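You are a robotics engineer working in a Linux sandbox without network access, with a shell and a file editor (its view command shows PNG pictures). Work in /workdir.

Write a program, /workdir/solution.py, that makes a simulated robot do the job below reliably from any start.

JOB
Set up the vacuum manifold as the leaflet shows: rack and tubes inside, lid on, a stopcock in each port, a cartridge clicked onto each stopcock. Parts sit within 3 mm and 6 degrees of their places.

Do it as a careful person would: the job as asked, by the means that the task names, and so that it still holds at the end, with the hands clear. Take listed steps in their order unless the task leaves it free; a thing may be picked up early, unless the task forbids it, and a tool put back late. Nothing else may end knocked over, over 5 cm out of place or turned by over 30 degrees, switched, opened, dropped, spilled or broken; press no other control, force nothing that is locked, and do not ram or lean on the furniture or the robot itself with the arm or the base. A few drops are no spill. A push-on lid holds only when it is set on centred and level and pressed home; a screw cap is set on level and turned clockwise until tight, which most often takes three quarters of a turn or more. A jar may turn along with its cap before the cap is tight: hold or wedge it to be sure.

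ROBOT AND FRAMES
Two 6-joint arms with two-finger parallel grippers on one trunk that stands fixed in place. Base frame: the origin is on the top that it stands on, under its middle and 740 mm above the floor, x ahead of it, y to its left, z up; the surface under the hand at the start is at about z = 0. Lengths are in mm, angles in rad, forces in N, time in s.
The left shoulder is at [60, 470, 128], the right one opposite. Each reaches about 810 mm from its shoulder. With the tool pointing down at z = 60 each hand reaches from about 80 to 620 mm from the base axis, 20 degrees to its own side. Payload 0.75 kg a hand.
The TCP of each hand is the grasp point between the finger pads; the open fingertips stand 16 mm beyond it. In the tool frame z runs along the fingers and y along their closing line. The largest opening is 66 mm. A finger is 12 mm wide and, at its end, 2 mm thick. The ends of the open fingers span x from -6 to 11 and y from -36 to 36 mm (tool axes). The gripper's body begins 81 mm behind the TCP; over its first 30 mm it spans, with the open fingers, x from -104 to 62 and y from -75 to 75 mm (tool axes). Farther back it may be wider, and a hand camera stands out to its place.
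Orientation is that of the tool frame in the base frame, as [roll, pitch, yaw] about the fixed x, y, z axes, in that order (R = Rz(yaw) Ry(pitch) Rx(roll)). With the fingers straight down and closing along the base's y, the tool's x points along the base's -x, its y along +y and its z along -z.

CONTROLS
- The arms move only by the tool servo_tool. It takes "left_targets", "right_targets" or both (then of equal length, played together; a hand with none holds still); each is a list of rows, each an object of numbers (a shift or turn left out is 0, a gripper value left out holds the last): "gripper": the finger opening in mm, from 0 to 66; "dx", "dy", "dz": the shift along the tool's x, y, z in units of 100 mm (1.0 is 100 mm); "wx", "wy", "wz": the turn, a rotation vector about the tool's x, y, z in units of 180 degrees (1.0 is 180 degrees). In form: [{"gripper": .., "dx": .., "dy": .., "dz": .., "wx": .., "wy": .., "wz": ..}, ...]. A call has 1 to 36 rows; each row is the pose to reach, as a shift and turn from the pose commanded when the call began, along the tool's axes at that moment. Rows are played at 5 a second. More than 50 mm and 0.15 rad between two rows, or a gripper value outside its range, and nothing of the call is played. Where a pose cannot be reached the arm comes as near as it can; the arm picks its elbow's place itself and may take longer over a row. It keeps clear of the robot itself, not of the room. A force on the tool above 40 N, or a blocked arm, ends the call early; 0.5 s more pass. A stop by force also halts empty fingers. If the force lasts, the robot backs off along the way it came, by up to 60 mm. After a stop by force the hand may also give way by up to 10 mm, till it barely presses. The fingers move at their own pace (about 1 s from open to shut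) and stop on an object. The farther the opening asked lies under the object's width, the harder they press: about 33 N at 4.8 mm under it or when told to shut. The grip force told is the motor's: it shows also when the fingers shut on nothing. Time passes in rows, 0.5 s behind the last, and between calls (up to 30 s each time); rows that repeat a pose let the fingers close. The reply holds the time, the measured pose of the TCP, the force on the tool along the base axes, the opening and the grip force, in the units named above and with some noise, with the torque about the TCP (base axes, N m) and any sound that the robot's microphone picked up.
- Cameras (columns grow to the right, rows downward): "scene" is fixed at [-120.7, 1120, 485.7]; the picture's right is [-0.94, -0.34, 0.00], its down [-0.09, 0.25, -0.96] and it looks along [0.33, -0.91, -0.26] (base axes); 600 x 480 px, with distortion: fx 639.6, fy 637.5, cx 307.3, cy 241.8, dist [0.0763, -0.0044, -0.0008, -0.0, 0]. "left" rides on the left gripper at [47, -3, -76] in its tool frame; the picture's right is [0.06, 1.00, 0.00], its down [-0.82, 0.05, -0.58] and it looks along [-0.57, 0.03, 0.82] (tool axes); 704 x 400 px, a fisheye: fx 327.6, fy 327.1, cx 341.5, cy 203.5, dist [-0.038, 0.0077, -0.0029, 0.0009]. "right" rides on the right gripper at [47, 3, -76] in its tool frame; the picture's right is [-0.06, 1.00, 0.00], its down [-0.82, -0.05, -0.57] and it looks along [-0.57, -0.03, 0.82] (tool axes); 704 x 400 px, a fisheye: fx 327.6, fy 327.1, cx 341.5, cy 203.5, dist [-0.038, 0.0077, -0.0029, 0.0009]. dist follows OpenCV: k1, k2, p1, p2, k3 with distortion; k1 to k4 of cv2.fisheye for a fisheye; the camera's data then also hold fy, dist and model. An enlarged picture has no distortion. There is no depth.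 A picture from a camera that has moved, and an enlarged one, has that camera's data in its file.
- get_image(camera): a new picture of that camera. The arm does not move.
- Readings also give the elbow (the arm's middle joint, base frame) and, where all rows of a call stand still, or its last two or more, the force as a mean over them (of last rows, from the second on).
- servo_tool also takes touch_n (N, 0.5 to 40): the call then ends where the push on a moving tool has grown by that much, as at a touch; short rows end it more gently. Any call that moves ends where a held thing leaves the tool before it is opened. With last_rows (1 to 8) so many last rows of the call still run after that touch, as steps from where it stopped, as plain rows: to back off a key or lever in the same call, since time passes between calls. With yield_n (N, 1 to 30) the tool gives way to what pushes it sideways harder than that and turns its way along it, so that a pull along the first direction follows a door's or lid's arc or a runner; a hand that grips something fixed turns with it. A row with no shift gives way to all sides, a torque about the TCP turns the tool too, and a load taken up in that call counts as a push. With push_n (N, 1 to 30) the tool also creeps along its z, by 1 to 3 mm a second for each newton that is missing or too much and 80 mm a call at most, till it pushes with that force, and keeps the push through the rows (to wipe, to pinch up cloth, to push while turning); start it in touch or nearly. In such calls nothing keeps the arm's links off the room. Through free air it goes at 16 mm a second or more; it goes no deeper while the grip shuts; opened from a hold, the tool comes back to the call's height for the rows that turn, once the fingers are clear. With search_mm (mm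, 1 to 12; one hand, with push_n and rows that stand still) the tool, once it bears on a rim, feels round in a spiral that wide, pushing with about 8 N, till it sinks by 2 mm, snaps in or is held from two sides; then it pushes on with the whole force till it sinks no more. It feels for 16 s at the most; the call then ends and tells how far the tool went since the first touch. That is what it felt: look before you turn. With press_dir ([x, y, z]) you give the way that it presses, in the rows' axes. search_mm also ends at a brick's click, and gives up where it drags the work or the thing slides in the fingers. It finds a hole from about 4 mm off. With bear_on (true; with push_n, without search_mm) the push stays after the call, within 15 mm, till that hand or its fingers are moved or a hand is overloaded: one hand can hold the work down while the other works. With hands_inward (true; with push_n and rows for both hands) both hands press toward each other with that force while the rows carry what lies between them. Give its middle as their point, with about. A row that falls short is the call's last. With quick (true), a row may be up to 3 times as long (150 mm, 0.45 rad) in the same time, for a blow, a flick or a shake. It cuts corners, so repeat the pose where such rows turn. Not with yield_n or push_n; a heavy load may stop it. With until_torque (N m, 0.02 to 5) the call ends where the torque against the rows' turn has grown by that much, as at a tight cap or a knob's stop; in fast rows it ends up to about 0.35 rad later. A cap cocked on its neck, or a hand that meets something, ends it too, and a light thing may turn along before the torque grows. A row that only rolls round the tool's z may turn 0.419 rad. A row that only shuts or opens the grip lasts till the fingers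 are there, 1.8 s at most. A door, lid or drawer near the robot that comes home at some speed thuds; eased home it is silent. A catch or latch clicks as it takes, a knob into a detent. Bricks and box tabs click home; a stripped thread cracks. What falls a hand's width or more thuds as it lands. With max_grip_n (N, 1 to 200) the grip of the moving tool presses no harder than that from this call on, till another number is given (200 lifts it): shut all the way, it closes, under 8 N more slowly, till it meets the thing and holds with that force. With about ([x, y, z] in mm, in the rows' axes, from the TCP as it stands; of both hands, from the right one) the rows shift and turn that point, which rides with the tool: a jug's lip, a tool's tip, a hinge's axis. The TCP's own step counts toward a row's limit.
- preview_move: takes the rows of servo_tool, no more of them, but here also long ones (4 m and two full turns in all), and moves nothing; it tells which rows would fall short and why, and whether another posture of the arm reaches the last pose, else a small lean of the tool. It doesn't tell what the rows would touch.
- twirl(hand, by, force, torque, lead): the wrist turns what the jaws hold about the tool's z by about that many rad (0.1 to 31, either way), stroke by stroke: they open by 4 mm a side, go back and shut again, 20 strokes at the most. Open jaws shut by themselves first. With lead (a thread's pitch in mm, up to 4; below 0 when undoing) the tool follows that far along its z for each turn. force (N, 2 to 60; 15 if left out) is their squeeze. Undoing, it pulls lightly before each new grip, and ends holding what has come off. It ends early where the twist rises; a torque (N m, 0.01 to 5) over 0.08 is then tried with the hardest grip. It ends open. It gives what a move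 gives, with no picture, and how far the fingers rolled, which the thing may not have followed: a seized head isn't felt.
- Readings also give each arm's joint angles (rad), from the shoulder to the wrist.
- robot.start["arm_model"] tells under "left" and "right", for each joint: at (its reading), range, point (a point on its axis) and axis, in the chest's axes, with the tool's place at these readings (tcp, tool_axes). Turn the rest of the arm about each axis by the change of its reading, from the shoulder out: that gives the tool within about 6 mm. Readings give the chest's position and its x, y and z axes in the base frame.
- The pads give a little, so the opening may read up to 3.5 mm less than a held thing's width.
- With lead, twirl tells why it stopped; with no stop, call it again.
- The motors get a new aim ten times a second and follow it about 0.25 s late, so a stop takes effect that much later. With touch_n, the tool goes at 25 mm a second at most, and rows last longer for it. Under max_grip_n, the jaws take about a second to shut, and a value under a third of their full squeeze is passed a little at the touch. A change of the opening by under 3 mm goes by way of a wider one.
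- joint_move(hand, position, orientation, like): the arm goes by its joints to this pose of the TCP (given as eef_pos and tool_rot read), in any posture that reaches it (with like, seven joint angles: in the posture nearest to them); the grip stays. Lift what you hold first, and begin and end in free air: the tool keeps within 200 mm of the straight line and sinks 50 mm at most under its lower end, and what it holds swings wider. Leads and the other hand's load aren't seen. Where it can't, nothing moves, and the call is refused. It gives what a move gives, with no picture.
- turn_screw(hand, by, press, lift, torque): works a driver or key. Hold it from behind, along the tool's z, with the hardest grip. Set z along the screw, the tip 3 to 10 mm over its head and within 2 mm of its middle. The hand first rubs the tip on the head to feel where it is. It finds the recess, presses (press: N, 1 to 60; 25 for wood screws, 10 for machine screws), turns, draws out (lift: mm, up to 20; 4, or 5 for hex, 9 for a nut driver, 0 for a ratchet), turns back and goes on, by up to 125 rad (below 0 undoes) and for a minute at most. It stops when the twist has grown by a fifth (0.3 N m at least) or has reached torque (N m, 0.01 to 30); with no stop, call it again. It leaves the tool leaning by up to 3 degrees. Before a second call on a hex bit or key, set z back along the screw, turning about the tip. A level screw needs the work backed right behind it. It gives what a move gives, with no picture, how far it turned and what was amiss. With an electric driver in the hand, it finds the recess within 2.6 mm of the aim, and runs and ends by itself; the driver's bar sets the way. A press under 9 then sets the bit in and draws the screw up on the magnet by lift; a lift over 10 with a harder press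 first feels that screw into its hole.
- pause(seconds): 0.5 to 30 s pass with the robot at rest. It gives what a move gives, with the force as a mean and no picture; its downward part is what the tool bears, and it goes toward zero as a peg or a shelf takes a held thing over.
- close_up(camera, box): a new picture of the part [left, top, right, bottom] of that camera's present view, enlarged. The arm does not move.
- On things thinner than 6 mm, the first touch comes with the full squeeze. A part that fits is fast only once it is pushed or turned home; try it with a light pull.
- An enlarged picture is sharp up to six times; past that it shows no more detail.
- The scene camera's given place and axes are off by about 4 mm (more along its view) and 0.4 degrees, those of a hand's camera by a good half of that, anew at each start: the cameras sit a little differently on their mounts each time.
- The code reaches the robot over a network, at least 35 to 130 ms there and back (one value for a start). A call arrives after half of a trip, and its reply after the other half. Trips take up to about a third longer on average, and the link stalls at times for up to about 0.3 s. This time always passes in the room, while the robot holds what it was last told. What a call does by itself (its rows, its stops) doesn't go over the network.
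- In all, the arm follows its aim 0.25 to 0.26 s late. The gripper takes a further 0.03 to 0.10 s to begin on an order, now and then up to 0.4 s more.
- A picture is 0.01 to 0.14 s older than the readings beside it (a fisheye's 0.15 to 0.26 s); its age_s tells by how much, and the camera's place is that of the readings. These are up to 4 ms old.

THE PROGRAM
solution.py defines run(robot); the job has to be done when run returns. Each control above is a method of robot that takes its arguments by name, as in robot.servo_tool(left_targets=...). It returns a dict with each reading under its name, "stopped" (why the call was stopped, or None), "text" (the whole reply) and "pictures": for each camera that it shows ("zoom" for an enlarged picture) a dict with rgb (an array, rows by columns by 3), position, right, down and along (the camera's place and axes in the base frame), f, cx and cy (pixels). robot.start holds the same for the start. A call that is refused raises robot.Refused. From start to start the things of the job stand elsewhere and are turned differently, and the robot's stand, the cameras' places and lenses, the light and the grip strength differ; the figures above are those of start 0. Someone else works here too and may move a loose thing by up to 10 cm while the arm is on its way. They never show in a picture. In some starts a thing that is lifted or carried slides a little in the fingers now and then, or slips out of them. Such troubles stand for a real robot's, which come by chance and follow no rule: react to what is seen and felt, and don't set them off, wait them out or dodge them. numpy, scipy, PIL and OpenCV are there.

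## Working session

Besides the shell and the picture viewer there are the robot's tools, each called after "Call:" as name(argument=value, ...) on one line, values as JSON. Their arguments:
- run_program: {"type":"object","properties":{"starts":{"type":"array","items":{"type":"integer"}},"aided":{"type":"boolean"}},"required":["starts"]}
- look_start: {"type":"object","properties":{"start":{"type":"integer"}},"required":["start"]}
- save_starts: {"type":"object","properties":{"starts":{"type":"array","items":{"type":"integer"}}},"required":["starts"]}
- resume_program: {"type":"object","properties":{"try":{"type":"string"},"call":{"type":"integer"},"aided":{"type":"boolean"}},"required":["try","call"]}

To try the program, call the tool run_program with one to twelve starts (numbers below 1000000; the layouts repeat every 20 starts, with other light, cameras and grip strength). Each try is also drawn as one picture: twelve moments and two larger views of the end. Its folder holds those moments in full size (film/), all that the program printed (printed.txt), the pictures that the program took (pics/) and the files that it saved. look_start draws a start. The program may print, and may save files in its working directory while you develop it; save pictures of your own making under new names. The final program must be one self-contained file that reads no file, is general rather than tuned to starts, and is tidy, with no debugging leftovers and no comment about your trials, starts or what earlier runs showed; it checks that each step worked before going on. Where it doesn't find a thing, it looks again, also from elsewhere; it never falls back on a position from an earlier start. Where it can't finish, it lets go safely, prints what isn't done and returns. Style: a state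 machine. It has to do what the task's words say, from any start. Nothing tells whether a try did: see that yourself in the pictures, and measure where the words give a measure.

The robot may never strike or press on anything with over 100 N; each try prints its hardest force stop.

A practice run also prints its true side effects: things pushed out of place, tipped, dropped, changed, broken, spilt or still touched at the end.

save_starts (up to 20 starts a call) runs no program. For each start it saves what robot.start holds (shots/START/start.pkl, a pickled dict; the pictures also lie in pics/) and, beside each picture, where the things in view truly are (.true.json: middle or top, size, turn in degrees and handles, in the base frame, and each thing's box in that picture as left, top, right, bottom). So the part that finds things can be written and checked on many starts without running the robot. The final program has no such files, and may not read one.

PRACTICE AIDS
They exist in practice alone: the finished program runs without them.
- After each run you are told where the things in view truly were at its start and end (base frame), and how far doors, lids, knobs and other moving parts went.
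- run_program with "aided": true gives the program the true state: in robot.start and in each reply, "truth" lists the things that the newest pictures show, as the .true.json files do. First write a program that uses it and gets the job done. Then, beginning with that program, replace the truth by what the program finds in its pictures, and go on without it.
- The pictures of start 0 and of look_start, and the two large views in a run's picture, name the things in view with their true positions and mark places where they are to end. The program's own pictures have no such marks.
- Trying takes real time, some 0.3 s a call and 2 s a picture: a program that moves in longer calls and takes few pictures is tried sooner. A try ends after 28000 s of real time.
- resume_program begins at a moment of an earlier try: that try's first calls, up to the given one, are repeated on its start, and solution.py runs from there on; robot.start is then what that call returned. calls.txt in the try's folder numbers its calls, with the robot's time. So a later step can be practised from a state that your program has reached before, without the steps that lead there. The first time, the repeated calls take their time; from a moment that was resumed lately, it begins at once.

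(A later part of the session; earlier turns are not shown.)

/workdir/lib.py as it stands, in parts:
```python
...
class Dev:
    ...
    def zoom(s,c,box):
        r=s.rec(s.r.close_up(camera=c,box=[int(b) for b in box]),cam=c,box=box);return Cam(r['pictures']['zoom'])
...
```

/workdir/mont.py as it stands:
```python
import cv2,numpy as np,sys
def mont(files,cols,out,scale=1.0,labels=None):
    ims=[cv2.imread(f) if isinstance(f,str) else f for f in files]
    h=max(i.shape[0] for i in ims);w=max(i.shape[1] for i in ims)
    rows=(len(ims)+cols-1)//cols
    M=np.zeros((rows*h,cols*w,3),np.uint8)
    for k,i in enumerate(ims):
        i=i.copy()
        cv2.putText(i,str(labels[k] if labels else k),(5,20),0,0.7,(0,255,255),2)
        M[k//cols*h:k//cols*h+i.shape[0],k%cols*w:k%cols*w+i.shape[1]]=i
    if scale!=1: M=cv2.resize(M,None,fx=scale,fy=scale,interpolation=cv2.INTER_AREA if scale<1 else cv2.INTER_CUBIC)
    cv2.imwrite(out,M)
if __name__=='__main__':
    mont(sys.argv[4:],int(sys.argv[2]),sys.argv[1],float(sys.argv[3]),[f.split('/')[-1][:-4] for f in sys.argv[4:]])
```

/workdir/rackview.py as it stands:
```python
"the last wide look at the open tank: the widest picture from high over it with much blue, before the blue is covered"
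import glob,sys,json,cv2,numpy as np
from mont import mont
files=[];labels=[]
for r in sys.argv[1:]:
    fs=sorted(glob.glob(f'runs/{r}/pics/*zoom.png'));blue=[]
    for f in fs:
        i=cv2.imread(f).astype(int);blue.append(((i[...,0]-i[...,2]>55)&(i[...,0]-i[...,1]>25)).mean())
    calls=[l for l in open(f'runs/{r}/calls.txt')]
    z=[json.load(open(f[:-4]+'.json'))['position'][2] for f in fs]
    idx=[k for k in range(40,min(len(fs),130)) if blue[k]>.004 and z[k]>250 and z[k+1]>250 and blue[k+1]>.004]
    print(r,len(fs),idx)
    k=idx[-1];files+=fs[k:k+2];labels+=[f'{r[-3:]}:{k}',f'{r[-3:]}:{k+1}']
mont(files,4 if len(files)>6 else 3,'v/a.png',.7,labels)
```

View /workdir/v/a.png

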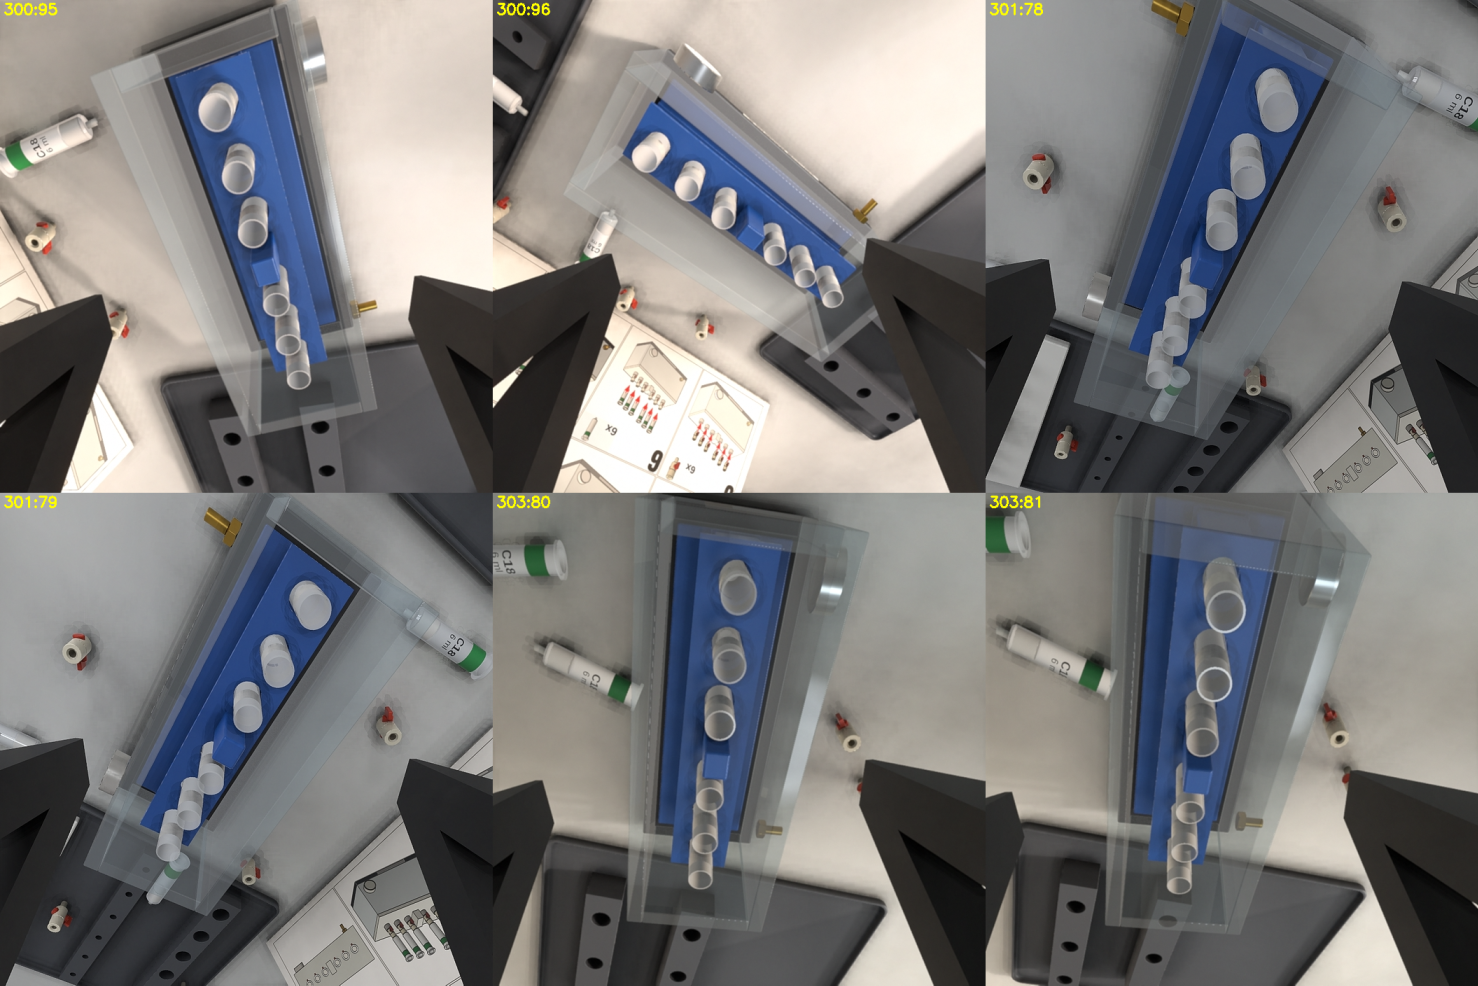

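Call:
run_program(starts=[312,313,314,315,316,317,318,319,326,327,329,330])

```text
start 312: the program ran to its end; ended at 1240 s after 604 calls; force stops 0; side effects: none; picture: runs/057_start312/film.png
truly, at the start (base frame, mm): vacuum tank middle [290.0, -43.0, 61.0], turned 16.0 degrees; collection rack middle [181.0, 186.0, 52.0], turned -85.0 degrees; collection tube middle [289.0, 259.0, 49.0], turned -85.0 degrees; collection tube middle [295.0, 197.0, 49.0], turned -85.0 degrees; collection tube middle [301.0, 136.0, 49.0], turned -85.0 degrees; collection tube middle [374.0, 267.0, 49.0], turned -85.0 degrees; collection tube middle [380.0, 205.0, 49.0], turned -85.0 degrees; collection tube middle [386.0, 144.0, 49.0], turned -85.0 degrees; manifold lid middle [245.0, -330.0, 24.0], turned -90.0 degrees; stopcock middle [561.0, -531.0, 19.0], turned 140.0 degrees; stopcock middle [518.0, -344.0, 19.0], turned 115.0 degrees; stopcock middle [395.0, -164.0, 19.0], turned -117.0 degrees; stopcock middle [403.0, -411.0, 23.0], turned -147.0 degrees; stopcock middle [97.0, -283.0, 19.0], turned 34.0 degrees; stopcock middle [256.0, -502.0, 19.0], turned 48.0 degrees; extraction cartridge middle [316.0, -323.0, 13.0], turned 11.0 degrees
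truly, at the end (base frame, mm): vacuum tank middle [290.0, -43.0, 61.0], turned 16.0 degrees; collection rack middle [288.0, -33.0, 63.0], turned 16.0 degrees; collection tube middle [310.0, -28.0, 64.0], turned -85.0 degrees; collection tube middle [210.0, -56.0, 64.0], turned -75.0 degrees; collection tube middle [238.0, -47.0, 64.0], turned -75.0 degrees; collection tube middle [368.0, -11.0, 64.0], turned -74.0 degrees; collection tube middle [339.0, -20.0, 64.0], turned -74.0 degrees; collection tube middle [267.0, -39.0, 64.0], turned 106.0 degrees; manifold lid middle [287.0, -34.0, 134.0], turned 16.0 degrees; stopcock middle [238.0, -53.0, 151.0], turned 14.0 degrees; stopcock middle [267.0, -44.0, 151.0], turned 16.0 degrees; stopcock middle [209.0, -61.0, 151.0], turned 15.0 degrees; stopcock middle [367.0, -16.0, 151.0], turned 16.0 degrees; stopcock middle [309.0, -33.0, 151.0], turned 15.0 degrees; stopcock middle [338.0, -24.0, 151.0], turned 16.0 degrees; extraction cartridge middle [237.0, -49.0, 198.0], turned 65.0 degrees

start 313: the program ran to its end; ended at 1445 s after 671 calls; force stops 0; side effects: none; picture: runs/057_start313/film.png
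truly, at the start (base frame, mm): vacuum tank middle [322.0, 14.0, 61.0], turned -94.0 degrees; collection rack middle [250.0, 270.0, 52.0], turned -90.0 degrees; collection tube middle [365.0, 332.0, 49.0], turned -90.0 degrees; collection tube middle [365.0, 270.0, 49.0], turned -90.0 degrees; collection tube middle [365.0, 208.0, 49.0], turned -90.0 degrees; collection tube middle [450.0, 332.0, 49.0], turned -90.0 degrees; collection tube middle [450.0, 270.0, 49.0], turned -90.0 degrees; collection tube middle [450.0, 208.0, 49.0], turned -90.0 degrees; manifold lid middle [245.0, -280.0, 24.0], turned -90.0 degrees; stopcock middle [249.0, -142.0, 19.0], turned 177.0 degrees; stopcock middle [314.0, -199.0, 23.0], turned -32.0 degrees; stopcock middle [205.0, -18.0, 19.0], turned -165.0 degrees; stopcock middle [330.0, -235.0, 23.0], turned -166.0 degrees; stopcock middle [431.0, -46.0, 19.0], turned 41.0 degrees; stopcock middle [663.0, -280.0, 19.0], turned 76.0 degrees; extraction cartridge middle [537.0, -303.0, 9.0], turned 2.0 degrees
truly, at the end (base frame, mm): vacuum tank middle [322.0, 14.0, 61.0], turned -94.0 degrees; collection rack middle [333.0, 14.0, 63.0], turned -94.0 degrees; collection tube middle [335.0, 35.0, 64.0], turned 164.0 degrees; collection tube middle [336.0, 66.0, 64.0], turned 176.0 degrees; collection tube middle [339.0, 95.0, 64.0], turned 176.0 degrees; collection tube middle [327.0, -69.0, 64.0], turned -4.0 degrees; manifold lid middle [332.0, 13.0, 134.0], turned 86.0 degrees; stopcock middle [321.0, -69.0, 151.0], turned -95.0 degrees; stopcock middle [323.0, -39.0, 151.0], turned -94.0 degrees; stopcock middle [334.0, 95.0, 151.0], turned -94.0 degrees; stopcock middle [332.0, 65.0, 151.0], turned -94.0 degrees; stopcock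 middle [326.0, -9.0, 151.0], turned -95.0 degrees; stopcock middle [329.0, 35.0, 151.0], turned -97.0 degrees; extraction cartridge middle [338.0, 94.0, 198.0], turned 27.0 degrees; extraction cartridge middle [325.0, -69.0, 198.0], turned -177.0 degrees; extraction cartridge middle [336.0, 65.0, 198.0], turned -69.0 degrees

start 314: the program ran to its end; ended at 1252 s after 596 calls; force stops 0; side effects: none; picture: runs/057_start314/film.png
truly, at the start (base frame, mm): vacuum tank middle [266.0, -10.0, 61.0], turned 166.0 degrees; collection rack middle [180.0, 247.0, 52.0], turned -85.0 degrees; collection tube middle [290.0, 318.0, 49.0], turned -85.0 degrees; collection tube middle [295.0, 257.0, 49.0], turned -85.0 degrees; collection tube middle [300.0, 195.0, 49.0], turned -85.0 degrees; collection tube middle [374.0, 326.0, 49.0], turned -85.0 degrees; collection tube middle [379.0, 264.0, 49.0], turned -85.0 degrees; collection tube middle [385.0, 202.0, 49.0], turned -85.0 degrees; manifold lid middle [245.0, -280.0, 24.0], turned -90.0 degrees; stopcock middle [285.0, -435.0, 19.0], turned -139.0 degrees; stopcock middle [417.0, -143.0, 19.0], turned 127.0 degrees; stopcock middle [487.0, -20.0, 19.0], turned -136.0 degrees; stopcock middle [391.0, -193.0, 23.0], turned -6.0 degrees; stopcock middle [521.0, -343.0, 19.0], turned 34.0 degrees; stopcock middle [392.0, -250.0, 11.0], turned -144.0 degrees; extraction cartridge middle [86.0, -225.0, 9.0], turned -122.0 degrees
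truly, at the end (base frame, mm): vacuum tank middle [266.0, -10.0, 61.0], turned 166.0 degrees; collection rack middle [263.0, -20.0, 63.0], turned -14.0 degrees; collection tube middle [242.0, -15.0, 64.0], turned -104.0 degrees; collection tube middle [285.0, -26.0, 64.0], turned 75.0 degrees; collection tube middle [183.0, -1.0, 64.0], turned -104.0 degrees; collection tube middle [314.0, -33.0, 64.0], turned -114.0 degrees; collection tube middle [213.0, -8.0, 64.0], turned -104.0 degrees; collection tube middle [343.0, -40.0, 64.0], turned -114.0 degrees; manifold lid middle [264.0, -21.0, 134.0], turned -14.0 degrees; stopcock middle [345.0, -37.0, 151.0], turned 167.0 degrees; stopcock middle [244.0, -11.0, 151.0], turned 165.0 degrees; stopcock middle [287.0, -23.0, 151.0], turned 164.0 degrees; stopcock middle [215.0, -5.0, 151.0], turned 165.0 degrees; stopcock middle [186.0, 3.0, 151.0], turned 167.0 degrees; stopcock middle [316.0, -30.0, 151.0], turned 166.0 degrees; extraction cartridge middle [243.0, -15.0, 198.0], turned 5.0 degrees

start 315: the program ran to its end; ended at 1274 s after 619 calls; force stops 0; side effects: none; picture: runs/057_start315/film.png
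truly, at the start (base frame, mm): vacuum tank middle [253.0, -53.0, 61.0], turned -176.0 degrees; collection rack middle [243.0, 207.0, 52.0], turned 97.0 degrees; collection tube middle [359.0, 275.0, 49.0], turned -93.0 degrees; collection tube middle [355.0, 213.0, 49.0], turned -93.0 degrees; collection tube middle [352.0, 151.0, 49.0], turned -93.0 degrees; collection tube middle [444.0, 270.0, 49.0], turned -93.0 degrees; collection tube middle [440.0, 208.0, 49.0], turned -93.0 degrees; collection tube middle [436.0, 146.0, 49.0], turned -93.0 degrees; manifold lid middle [278.0, -313.0, 24.0], turned -90.0 degrees; stopcock middle [530.0, -542.0, 19.0], turned 160.0 degrees; stopcock middle [365.0, -379.0, 23.0], turned 17.0 degrees; stopcock middle [474.0, -252.0, 23.0], turned 171.0 degrees; stopcock middle [406.0, -56.0, 19.0], turned -87.0 degrees; stopcock middle [669.0, -334.0, 19.0], turned -140.0 degrees; stopcock middle [488.0, -508.0, 19.0], turned -18.0 degrees; extraction cartridge middle [476.0, -40.0, 9.0], turned 19.0 degrees
truly, at the end (base frame, mm): vacuum tank middle [253.0, -53.0, 61.0], turned -176.0 degrees; collection rack middle [254.0, -62.0, 63.0], turned -176.0 degrees; collection tube middle [232.0, -65.0, 64.0], turned -96.0 degrees; collection tube middle [172.0, -69.0, 64.0], turned -86.0 degrees; collection tube middle [201.0, -67.0, 64.0], turned -86.0 degrees; collection tube middle [335.0, -56.0, 64.0], turned 64.0 degrees; collection tube middle [276.0, -62.0, 64.0], turned -96.0 degrees; collection tube middle [306.0, -58.0, 64.0], turned -136.0 degrees; manifold lid middle [253.0, -64.0, 134.0], turned 4.0 degrees; stopcock middle [200.0, -64.0, 151.0], turned -176.0 degrees; stopcock middle [334.0, -55.0, 151.0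], turned -179.0 degrees; stopcock middle [231.0, -62.0, 151.0], turned -176.0 degrees; stopcock middle [304.0, -57.0, 151.0], turned -176.0 degrees; stopcock middle [274.0, -59.0, 151.0], turned -177.0 degrees; stopcock middle [170.0, -66.0, 151.0], turned -176.0 degrees; extraction cartridge middle [275.0, -63.0, 198.0], turned -93.0 degrees
grasp: the fingers did not get round the cartridge
grasp: the fingers did not get round the cartridge
grasp: the fingers did not get round the cartridge

start 316: the program ran to its end; ended at 1276 s after 610 calls; force stops 0; side effects: none; picture: runs/057_start316/film.png
truly, at the start (base frame, mm): vacuum tank middle [196.0, 2.0, 61.0], turned -70.0 degrees; collection rack middle [268.0, 285.0, 52.0], turned -63.0 degrees; collection tube middle [364.0, 337.0, 49.0], turned -90.0 degrees; collection tube middle [364.0, 275.0, 49.0], turned -90.0 degrees; collection tube middle [364.0, 213.0, 49.0], turned -90.0 degrees; collection tube middle [449.0, 337.0, 49.0], turned -90.0 degrees; collection tube middle [449.0, 275.0, 49.0], turned -90.0 degrees; collection tube middle [449.0, 213.0, 49.0], turned -90.0 degrees; manifold lid middle [241.0, -273.0, 24.0], turned -90.0 degrees; stopcock middle [431.0, -44.0, 19.0], turned -135.0 degrees; stopcock middle [384.0, 66.0, 19.0], turned -3.0 degrees; stopcock middle [332.0, -343.0, 23.0], turned -12.0 degrees; stopcock middle [398.0, -252.0, 9.0], turned 95.0 degrees; stopcock middle [541.0, -382.0, 19.0], turned 87.0 degrees; stopcock middle [278.0, -416.0, 19.0], turned 23.0 degrees; extraction cartridge middle [411.0, -110.0, 8.0], turned -50.0 degrees
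truly, at the end (base frame, mm): vacuum tank middle [196.0, 2.0, 61.0], turned -70.0 degrees; collection rack middle [205.0, 5.0, 63.0], turned -70.0 degrees; collection tube middle [223.0, -44.0, 64.0], turned -160.0 degrees; collection tube middle [176.0, 82.0, 64.0], turned -160.0 degrees; collection tube middle [187.0, 53.0, 64.0], turned -160.0 degrees; collection tube middle [213.0, -16.0, 64.0], turned -172.0 degrees; collection tube middle [234.0, -72.0, 64.0], turned -160.0 degrees; manifold lid middle [205.0, 4.0, 134.0], turned -70.0 degrees; stopcock middle [173.0, 80.0, 151.0], turned -70.0 degrees; stopcock middle [194.0, 23.0, 151.0], turned -70.0 degrees; stopcock middle [219.0, -46.0, 151.0], turned -69.0 degrees; stopcock middle [209.0, -18.0, 151.0], turned -72.0 degrees; stopcock middle [230.0, -74.0, 151.0], turned -68.0 degrees; stopcock middle [183.0, 52.0, 151.0], turned -71.0 degrees; extraction cartridge middle [213.0, -16.0, 198.0], turned 135.0 degrees; extraction cartridge middle [223.0, -45.0, 198.0], turned -53.0 degrees

start 317: the program ran to its end; ended at 1322 s after 619 calls; force stops 0; side effects: none; picture: runs/057_start317/film.png
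truly, at the start (base frame, mm): vacuum tank middle [304.0, 16.0, 61.0], turned -87.0 degrees; collection rack middle [200.0, 270.0, 52.0], turned -90.0 degrees; collection tube middle [315.0, 332.0, 49.0], turned -90.0 degrees; collection tube middle [315.0, 270.0, 49.0], turned -90.0 degrees; collection tube middle [315.0, 208.0, 49.0], turned -90.0 degrees; collection tube middle [400.0, 332.0, 49.0], turned -90.0 degrees; collection tube middle [400.0, 270.0, 49.0], turned -90.0 degrees; collection tube middle [400.0, 208.0, 49.0], turned -90.0 degrees; manifold lid middle [195.0, -280.0, 24.0], turned -90.0 degrees; stopcock middle [189.0, 35.0, 19.0], turned -109.0 degrees; stopcock middle [434.0, -173.0, 23.0], turned -179.0 degrees; stopcock middle [425.0, 50.0, 19.0], turned 109.0 degrees; stopcock middle [477.0, -436.0, 19.0], turned 90.0 degrees; stopcock middle [93.0, -226.0, 7.0], turned 86.0 degrees; stopcock middle [276.0, -228.0, 23.0], turned -11.0 degrees; extraction cartridge middle [284.0, -430.0, 8.0], turned 55.0 degrees
truly, at the end (base frame, mm): vacuum tank middle [274.0, 21.0, 61.0], turned -87.0 degrees; collection rack middle [285.0, 22.0, 63.0], turned -87.0 degrees; collection tube middle [286.0, 1.0, 64.0], turned -177.0 degrees; collection tube middle [283.0, 74.0, 64.0], turned -154.0 degrees; collection tube middle [282.0, 103.0, 64.0], turned 158.0 degrees; collection tube middle [290.0, -60.0, 64.0], turned 158.0 degrees; collection tube middle [288.0, -31.0, 64.0], turned -37.0 degrees; collection tube middle [285.0, 44.0, 64.0], turned -177.0 degrees; manifold lid middle [284.0, 21.0, 134.0], turned 93.0 degrees; stopcock middle [277.0, 73.0, 151.0], turned -87.0 degrees; stopcock middle [281.0, -1.0, 151.0], turned -90.0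 degrees; stopcock middle [276.0, 102.0, 151.0], turned -90.0 degrees; stopcock middle [282.0, -32.0, 151.0], turned -85.0 degrees; stopcock middle [279.0, 42.0, 151.0], turned -85.0 degrees; stopcock middle [284.0, -62.0, 151.0], turned -87.0 degrees; extraction cartridge middle [280.0, 102.0, 198.0], turned 64.0 degrees

start 318: the program ran to its end; ended at 1288 s after 626 calls; force stops 0; side effects: none; picture: runs/057_start318/film.png
truly, at the start (base frame, mm): vacuum tank middle [182.0, 7.0, 61.0], turned -109.0 degrees; collection rack middle [178.0, 280.0, 52.0], turned -78.0 degrees; collection tube middle [265.0, 332.0, 49.0], turned -90.0 degrees; collection tube middle [265.0, 270.0, 49.0], turned -90.0 degrees; collection tube middle [265.0, 208.0, 49.0], turned -90.0 degrees; collection tube middle [350.0, 332.0, 49.0], turned -90.0 degrees; collection tube middle [350.0, 270.0, 49.0], turned -90.0 degrees; collection tube middle [350.0, 208.0, 49.0], turned -90.0 degrees; manifold lid middle [145.0, -280.0, 24.0], turned -90.0 degrees; stopcock middle [556.0, -276.0, 19.0], turned 0.0 degrees; stopcock middle [327.0, -25.0, 19.0], turned 117.0 degrees; stopcock middle [324.0, 61.0, 19.0], turned -133.0 degrees; stopcock middle [347.0, -523.0, 19.0], turned 67.0 degrees; stopcock middle [395.0, -249.0, 23.0], turned 76.0 degrees; stopcock middle [7.0, -294.0, 19.0], turned -145.0 degrees; extraction cartridge middle [290.0, -358.0, 12.0], turned 177.0 degrees
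truly, at the end (base frame, mm): vacuum tank middle [182.0, 6.0, 61.0], turned -109.0 degrees; collection rack middle [193.0, 3.0, 63.0], turned -109.0 degrees; collection tube middle [220.0, 80.0, 64.0], turned 160.0 degrees; collection tube middle [200.0, 23.0, 64.0], turned -20.0 degrees; collection tube middle [211.0, 52.0, 64.0], turned -19.0 degrees; collection tube middle [176.0, -46.0, 64.0], turned 161.0 degrees; collection tube middle [165.0, -75.0, 64.0], turned 170.0 degrees; collection tube middle [186.0, -18.0, 64.0], turned -19.0 degrees; manifold lid middle [191.0, 3.0, 134.0], turned -109.0 degrees; stopcock middle [180.0, -17.0, 151.0], turned -110.0 degrees; stopcock middle [195.0, 25.0, 151.0], turned -110.0 degrees; stopcock middle [205.0, 53.0, 151.0], turned -111.0 degrees; stopcock middle [170.0, -45.0, 151.0], turned -110.0 degrees; stopcock middle [160.0, -73.0, 151.0], turned -109.0 degrees; stopcock middle [215.0, 81.0, 151.0], turned -110.0 degrees; extraction cartridge middle [174.0, -46.0, 198.0], turned 140.0 degrees

start 319: the program ran to its end; ended at 1245 s after 603 calls; force stops 0; side effects: none; picture: runs/057_start319/film.png
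truly, at the start (base frame, mm): vacuum tank middle [216.0, 12.0, 61.0], turned 166.0 degrees; collection rack middle [175.0, 275.0, 52.0], turned -93.0 degrees; collection tube middle [293.0, 332.0, 49.0], turned -93.0 degrees; collection tube middle [290.0, 270.0, 49.0], turned -93.0 degrees; collection tube middle [287.0, 208.0, 49.0], turned -93.0 degrees; collection tube middle [378.0, 328.0, 49.0], turned -93.0 degrees; collection tube middle [375.0, 266.0, 49.0], turned -93.0 degrees; collection tube middle [372.0, 204.0, 49.0], turned -93.0 degrees; manifold lid middle [245.0, -280.0, 24.0], turned -90.0 degrees; stopcock middle [451.0, -40.0, 19.0], turned 167.0 degrees; stopcock middle [487.0, -220.0, 23.0], turned 145.0 degrees; stopcock middle [420.0, -53.0, 19.0], turned 2.0 degrees; stopcock middle [316.0, -331.0, 23.0], turned -122.0 degrees; stopcock middle [553.0, -338.0, 19.0], turned -154.0 degrees; stopcock middle [239.0, -111.0, 19.0], turned -126.0 degrees; extraction cartridge middle [465.0, 37.0, 9.0], turned -98.0 degrees
truly, at the end (base frame, mm): vacuum tank middle [216.0, 12.0, 61.0], turned 166.0 degrees; collection rack middle [214.0, 3.0, 63.0], turned 166.0 degrees; collection tube middle [264.0, -10.0, 64.0], turned -104.0 degrees; collection tube middle [193.0, 7.0, 64.0], turned -105.0 degrees; collection tube middle [164.0, 15.0, 64.0], turned -105.0 degrees; collection tube middle [235.0, -3.0, 64.0], turned -105.0 degrees; collection tube middle [135.0, 22.0, 64.0], turned -105.0 degrees; collection tube middle [293.0, -17.0, 64.0], turned 75.0 degrees; manifold lid middle [213.0, 2.0, 134.0], turned -14.0 degrees; stopcock middle [235.0, 0.0, 151.0], turned 165.0 degrees; stopcock middle [265.0, -7.0, 151.0], turned 166.0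 degrees; stopcock middle [134.0, 26.0, 151.0], turned 167.0 degrees; stopcock middle [193.0, 11.0, 151.0], turned 165.0 degrees; stopcock middle [164.0, 18.0, 151.0], turned 167.0 degrees; stopcock middle [294.0, -15.0, 151.0], turned 165.0 degrees; extraction cartridge middle [163.0, 15.0, 198.0], turned -34.0 degrees

start 326: the program ran to its end; ended at 1397 s after 667 calls; force stops 0; side effects: none; picture: runs/057_start326/film.png
truly, at the start (base frame, mm): vacuum tank middle [484.0, -46.0, 61.0], turned 101.0 degrees; collection rack middle [302.0, 215.0, 52.0], turned -89.0 degrees; collection tube middle [416.0, 278.0, 49.0], turned -89.0 degrees; collection tube middle [417.0, 216.0, 49.0], turned -89.0 degrees; collection tube middle [418.0, 154.0, 49.0], turned -89.0 degrees; collection tube middle [501.0, 279.0, 49.0], turned -89.0 degrees; collection tube middle [502.0, 217.0, 49.0], turned -89.0 degrees; collection tube middle [503.0, 155.0, 49.0], turned -89.0 degrees; manifold lid middle [328.0, -335.0, 24.0], turned 93.0 degrees; stopcock middle [361.0, -151.0, 19.0], turned -26.0 degrees; stopcock middle [226.0, -312.0, 19.0], turned 136.0 degrees; stopcock middle [467.0, -519.0, 19.0], turned 177.0 degrees; stopcock middle [195.0, -265.0, 19.0], turned -150.0 degrees; stopcock middle [502.0, -538.0, 19.0], turned 3.0 degrees; stopcock middle [563.0, -460.0, 19.0], turned -105.0 degrees; extraction cartridge middle [322.0, -122.0, 9.0], turned -176.0 degrees
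truly, at the end (base frame, mm): vacuum tank middle [484.0, -46.0, 61.0], turned 101.0 degrees; collection rack middle [475.0, -48.0, 63.0], turned 101.0 degrees; collection tube middle [461.0, 33.0, 64.0], turned -169.0 degrees; collection tube middle [466.0, 2.0, 64.0], turned -9.0 degrees; collection tube middle [486.0, -100.0, 64.0], turned -49.0 degrees; collection tube middle [472.0, -26.0, 64.0], turned -169.0 degrees; collection tube middle [480.0, -70.0, 64.0], turned 170.0 degrees; collection tube middle [490.0, -130.0, 64.0], turned 180.0 degrees; manifold lid middle [474.0, -48.0, 134.0], turned 101.0 degrees; stopcock middle [462.0, 33.0, 151.0], turned 99.0 degrees; stopcock middle [474.0, -26.0, 151.0], turned 102.0 degrees; stopcock middle [493.0, -128.0, 151.0], turned 102.0 degrees; stopcock middle [468.0, 3.0, 151.0], turned 98.0 degrees; stopcock middle [487.0, -99.0, 151.0], turned 102.0 degrees; stopcock middle [482.0, -69.0, 151.0], turned 99.0 degrees; extraction cartridge middle [489.0, -129.0, 198.0], turned -62.0 degrees
close_in: the cartridge is not in front of the fingers
miss: the cartridge did not show where it was

start 327: the program ran to its end; ended at 1376 s after 659 calls; force stops 0; side effects: none; picture: runs/057_start327/film.png
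truly, at the start (base frame, mm): vacuum tank middle [226.0, 6.0, 61.0], turned -60.0 degrees; collection rack middle [252.0, 269.0, 52.0], turned -90.0 degrees; collection tube middle [366.0, 332.0, 49.0], turned -90.0 degrees; collection tube middle [367.0, 270.0, 49.0], turned -90.0 degrees; collection tube middle [368.0, 208.0, 49.0], turned -90.0 degrees; collection tube middle [451.0, 333.0, 49.0], turned -90.0 degrees; collection tube middle [452.0, 271.0, 49.0], turned -90.0 degrees; collection tube middle [453.0, 209.0, 49.0], turned -90.0 degrees; manifold lid middle [245.0, -280.0, 24.0], turned -90.0 degrees; stopcock middle [475.0, 100.0, 19.0], turned 99.0 degrees; stopcock middle [546.0, -429.0, 19.0], turned -5.0 degrees; stopcock middle [491.0, -128.0, 19.0], turned 94.0 degrees; stopcock middle [418.0, -149.0, 12.0], turned 76.0 degrees; stopcock middle [368.0, -68.0, 19.0], turned -55.0 degrees; stopcock middle [498.0, -240.0, 23.0], turned 28.0 degrees; extraction cartridge middle [461.0, -59.0, 9.0], turned 69.0 degrees
truly, at the end (base frame, mm): vacuum tank middle [126.0, 15.0, 61.0], turned -51.0 degrees; collection rack middle [135.0, 23.0, 63.0], turned 128.0 degrees; collection tube middle [84.0, 86.0, 64.0], turned -142.0 degrees; collection tube middle [149.0, 5.0, 64.0], turned -141.0 degrees; collection tube middle [121.0, 39.0, 64.0], turned -142.0 degrees; collection tube middle [102.0, 64.0, 64.0], turned -157.0 degrees; collection tube middle [167.0, -18.0, 64.0], turned -142.0 degrees; collection tube middle [186.0, -42.0, 64.0], turned -142.0 degrees; manifold lid middle [134.0, 21.0, 134.0], turned -51.0 degrees; stopcock middle [182.0, -46.0, 151.0], turned -52.0 degrees; stopcock middle [99.0, 59.0, 151.0], turned -51.0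 degrees; stopcock middle [118.0, 35.0, 151.0], turned -51.0 degrees; stopcock middle [80.0, 82.0, 151.0], turned -51.0 degrees; stopcock middle [145.0, 1.0, 151.0], turned -51.0 degrees; stopcock middle [164.0, -23.0, 151.0], turned -52.0 degrees; extraction cartridge middle [83.0, 84.0, 198.0], turned 22.0 degrees
miss: the stopcock did not show where it was
the stopcock did not go in

start 329: the program ran to its end; ended at 1443 s after 675 calls; force stops 0; side effects: none; picture: runs/057_start329/film.png
truly, at the start (base frame, mm): vacuum tank middle [240.0, -11.0, 61.0], turned -67.0 degrees; collection rack middle [198.0, 261.0, 52.0], turned -89.0 degrees; collection tube middle [313.0, 324.0, 49.0], turned -89.0 degrees; collection tube middle [313.0, 262.0, 49.0], turned -89.0 degrees; collection tube middle [314.0, 200.0, 49.0], turned -89.0 degrees; collection tube middle [398.0, 325.0, 49.0], turned -89.0 degrees; collection tube middle [398.0, 263.0, 49.0], turned -89.0 degrees; collection tube middle [399.0, 201.0, 49.0], turned -89.0 degrees; manifold lid middle [195.0, -280.0, 24.0], turned -90.0 degrees; stopcock middle [546.0, -286.0, 19.0], turned -16.0 degrees; stopcock middle [358.0, 12.0, 19.0], turned -1.0 degrees; stopcock middle [432.0, -175.0, 9.0], turned -77.0 degrees; stopcock middle [274.0, -282.0, 23.0], turned 64.0 degrees; stopcock middle [367.0, -72.0, 19.0], turned -144.0 degrees; extraction cartridge middle [277.0, -237.0, 12.0], turned 145.0 degrees; extraction cartridge middle [291.0, -404.0, 19.0], turned 12.0 degrees
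truly, at the end (base frame, mm): vacuum tank middle [240.0, -11.0, 61.0], turned -67.0 degrees; collection rack middle [250.0, -6.0, 63.0], turned -67.0 degrees; collection tube middle [218.0, 69.0, 64.0], turned -157.0 degrees; collection tube middle [270.0, -55.0, 64.0], turned -157.0 degrees; collection tube middle [258.0, -27.0, 64.0], turned -157.0 degrees; collection tube middle [282.0, -83.0, 64.0], turned -157.0 degrees; collection tube middle [230.0, 42.0, 64.0], turned -157.0 degrees; collection tube middle [241.0, 14.0, 64.0], turned -136.0 degrees; manifold lid middle [250.0, -6.0, 134.0], turned -67.0 degrees; stopcock middle [266.0, -55.0, 151.0], turned -68.0 degrees; stopcock middle [214.0, 68.0, 151.0], turned -67.0 degrees; stopcock middle [226.0, 40.0, 151.0], turned -66.0 degrees; stopcock middle [237.0, 13.0, 151.0], turned -66.0 degrees; stopcock middle [254.0, -28.0, 151.0], turned -69.0 degrees; stopcock middle [278.0, -83.0, 151.0], turned -67.0 degrees; extraction cartridge middle [258.0, -27.0, 198.0], turned -76.0 degrees
the stopcock did not go in

start 330: the program ran to its end; ended at 1417 s after 664 calls; force stops 0; side effects: none; picture: runs/057_start330/film.png
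truly, at the start (base frame, mm): vacuum tank middle [335.0, -5.0, 61.0], turned -90.0 degrees; collection rack middle [191.0, 291.0, 52.0], turned -99.0 degrees; collection tube middle [314.0, 333.0, 49.0], turned -99.0 degrees; collection tube middle [304.0, 272.0, 49.0], turned -99.0 degrees; collection tube middle [294.0, 211.0, 49.0], turned -99.0 degrees; collection tube middle [398.0, 320.0, 49.0], turned -99.0 degrees; collection tube middle [388.0, 258.0, 49.0], turned -99.0 degrees; collection tube middle [378.0, 197.0, 49.0], turned -99.0 degrees; manifold lid middle [245.0, -280.0, 24.0], turned -90.0 degrees; stopcock middle [490.0, -343.0, 23.0], turned -118.0 degrees; stopcock middle [248.0, 44.0, 19.0], turned 92.0 degrees; stopcock middle [97.0, -59.0, 19.0], turned -159.0 degrees; stopcock middle [319.0, -482.0, 19.0], turned 83.0 degrees; stopcock middle [563.0, -253.0, 19.0], turned 58.0 degrees; stopcock middle [476.0, -272.0, 23.0], turned 107.0 degrees; extraction cartridge middle [406.0, -141.0, 8.0], turned -90.0 degrees
truly, at the end (base frame, mm): vacuum tank middle [364.0, 5.0, 61.0], turned -90.0 degrees; collection rack middle [374.0, 4.0, 63.0], turned 90.0 degrees; collection tube middle [375.0, 25.0, 64.0], turned 180.0 degrees; collection tube middle [373.0, 56.0, 64.0], turned -180.0 degrees; collection tube middle [375.0, 85.0, 64.0], turned -180.0 degrees; collection tube middle [375.0, -79.0, 64.0], turned 0.0 degrees; collection tube middle [374.0, -19.0, 64.0], turned -180.0 degrees; collection tube middle [374.0, -49.0, 64.0], turned 10.0 degrees; manifold lid middle [373.0, 4.0, 134.0], turned 90.0 degrees; stopcock middle [369.0, 26.0, 151.0], turned -89.0 degrees; stopcock middle [369.0, -48.0, 151.0], turned -89.0 degrees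; stopcock middle [369.0, 56.0, 151.0], turned -90.0 degrees; stopcock middle [369.0, -18.0, 151.0], turned -91.0 degrees; stopcock middle [369.0, -78.0, 151.0], turned -89.0 degrees; stopcock middle [369.0, 86.0, 151.0], turned -89.0 degrees; extraction cartridge middle [373.0, 26.0, 198.0], turned -124.0 degrees
grasp: the fingers missed the stopcock
miss: the stopcock did not show where it was
```

```bash
cd /workdir && python rackview.py 057_start313 057_start316 && cp v/a.png v/c.png && python - <<'E'
import glob
from mont import mont
for name,rs in (('a',range(312,318)),('b',(318,319,326,327,329,330))):
    files=[];labels=[]
    for s in rs:
        f=sorted(glob.glob(f'runs/057_start{s}/pics/*zoom.png'))[-2:];files+=f;labels+=[str(s)]*2
    mont(files,4,f'v/{name}.png',.6,labels)
E
```

```text
057_start313 209 [78, 79, 85]
057_start316 195 [77, 85]
```

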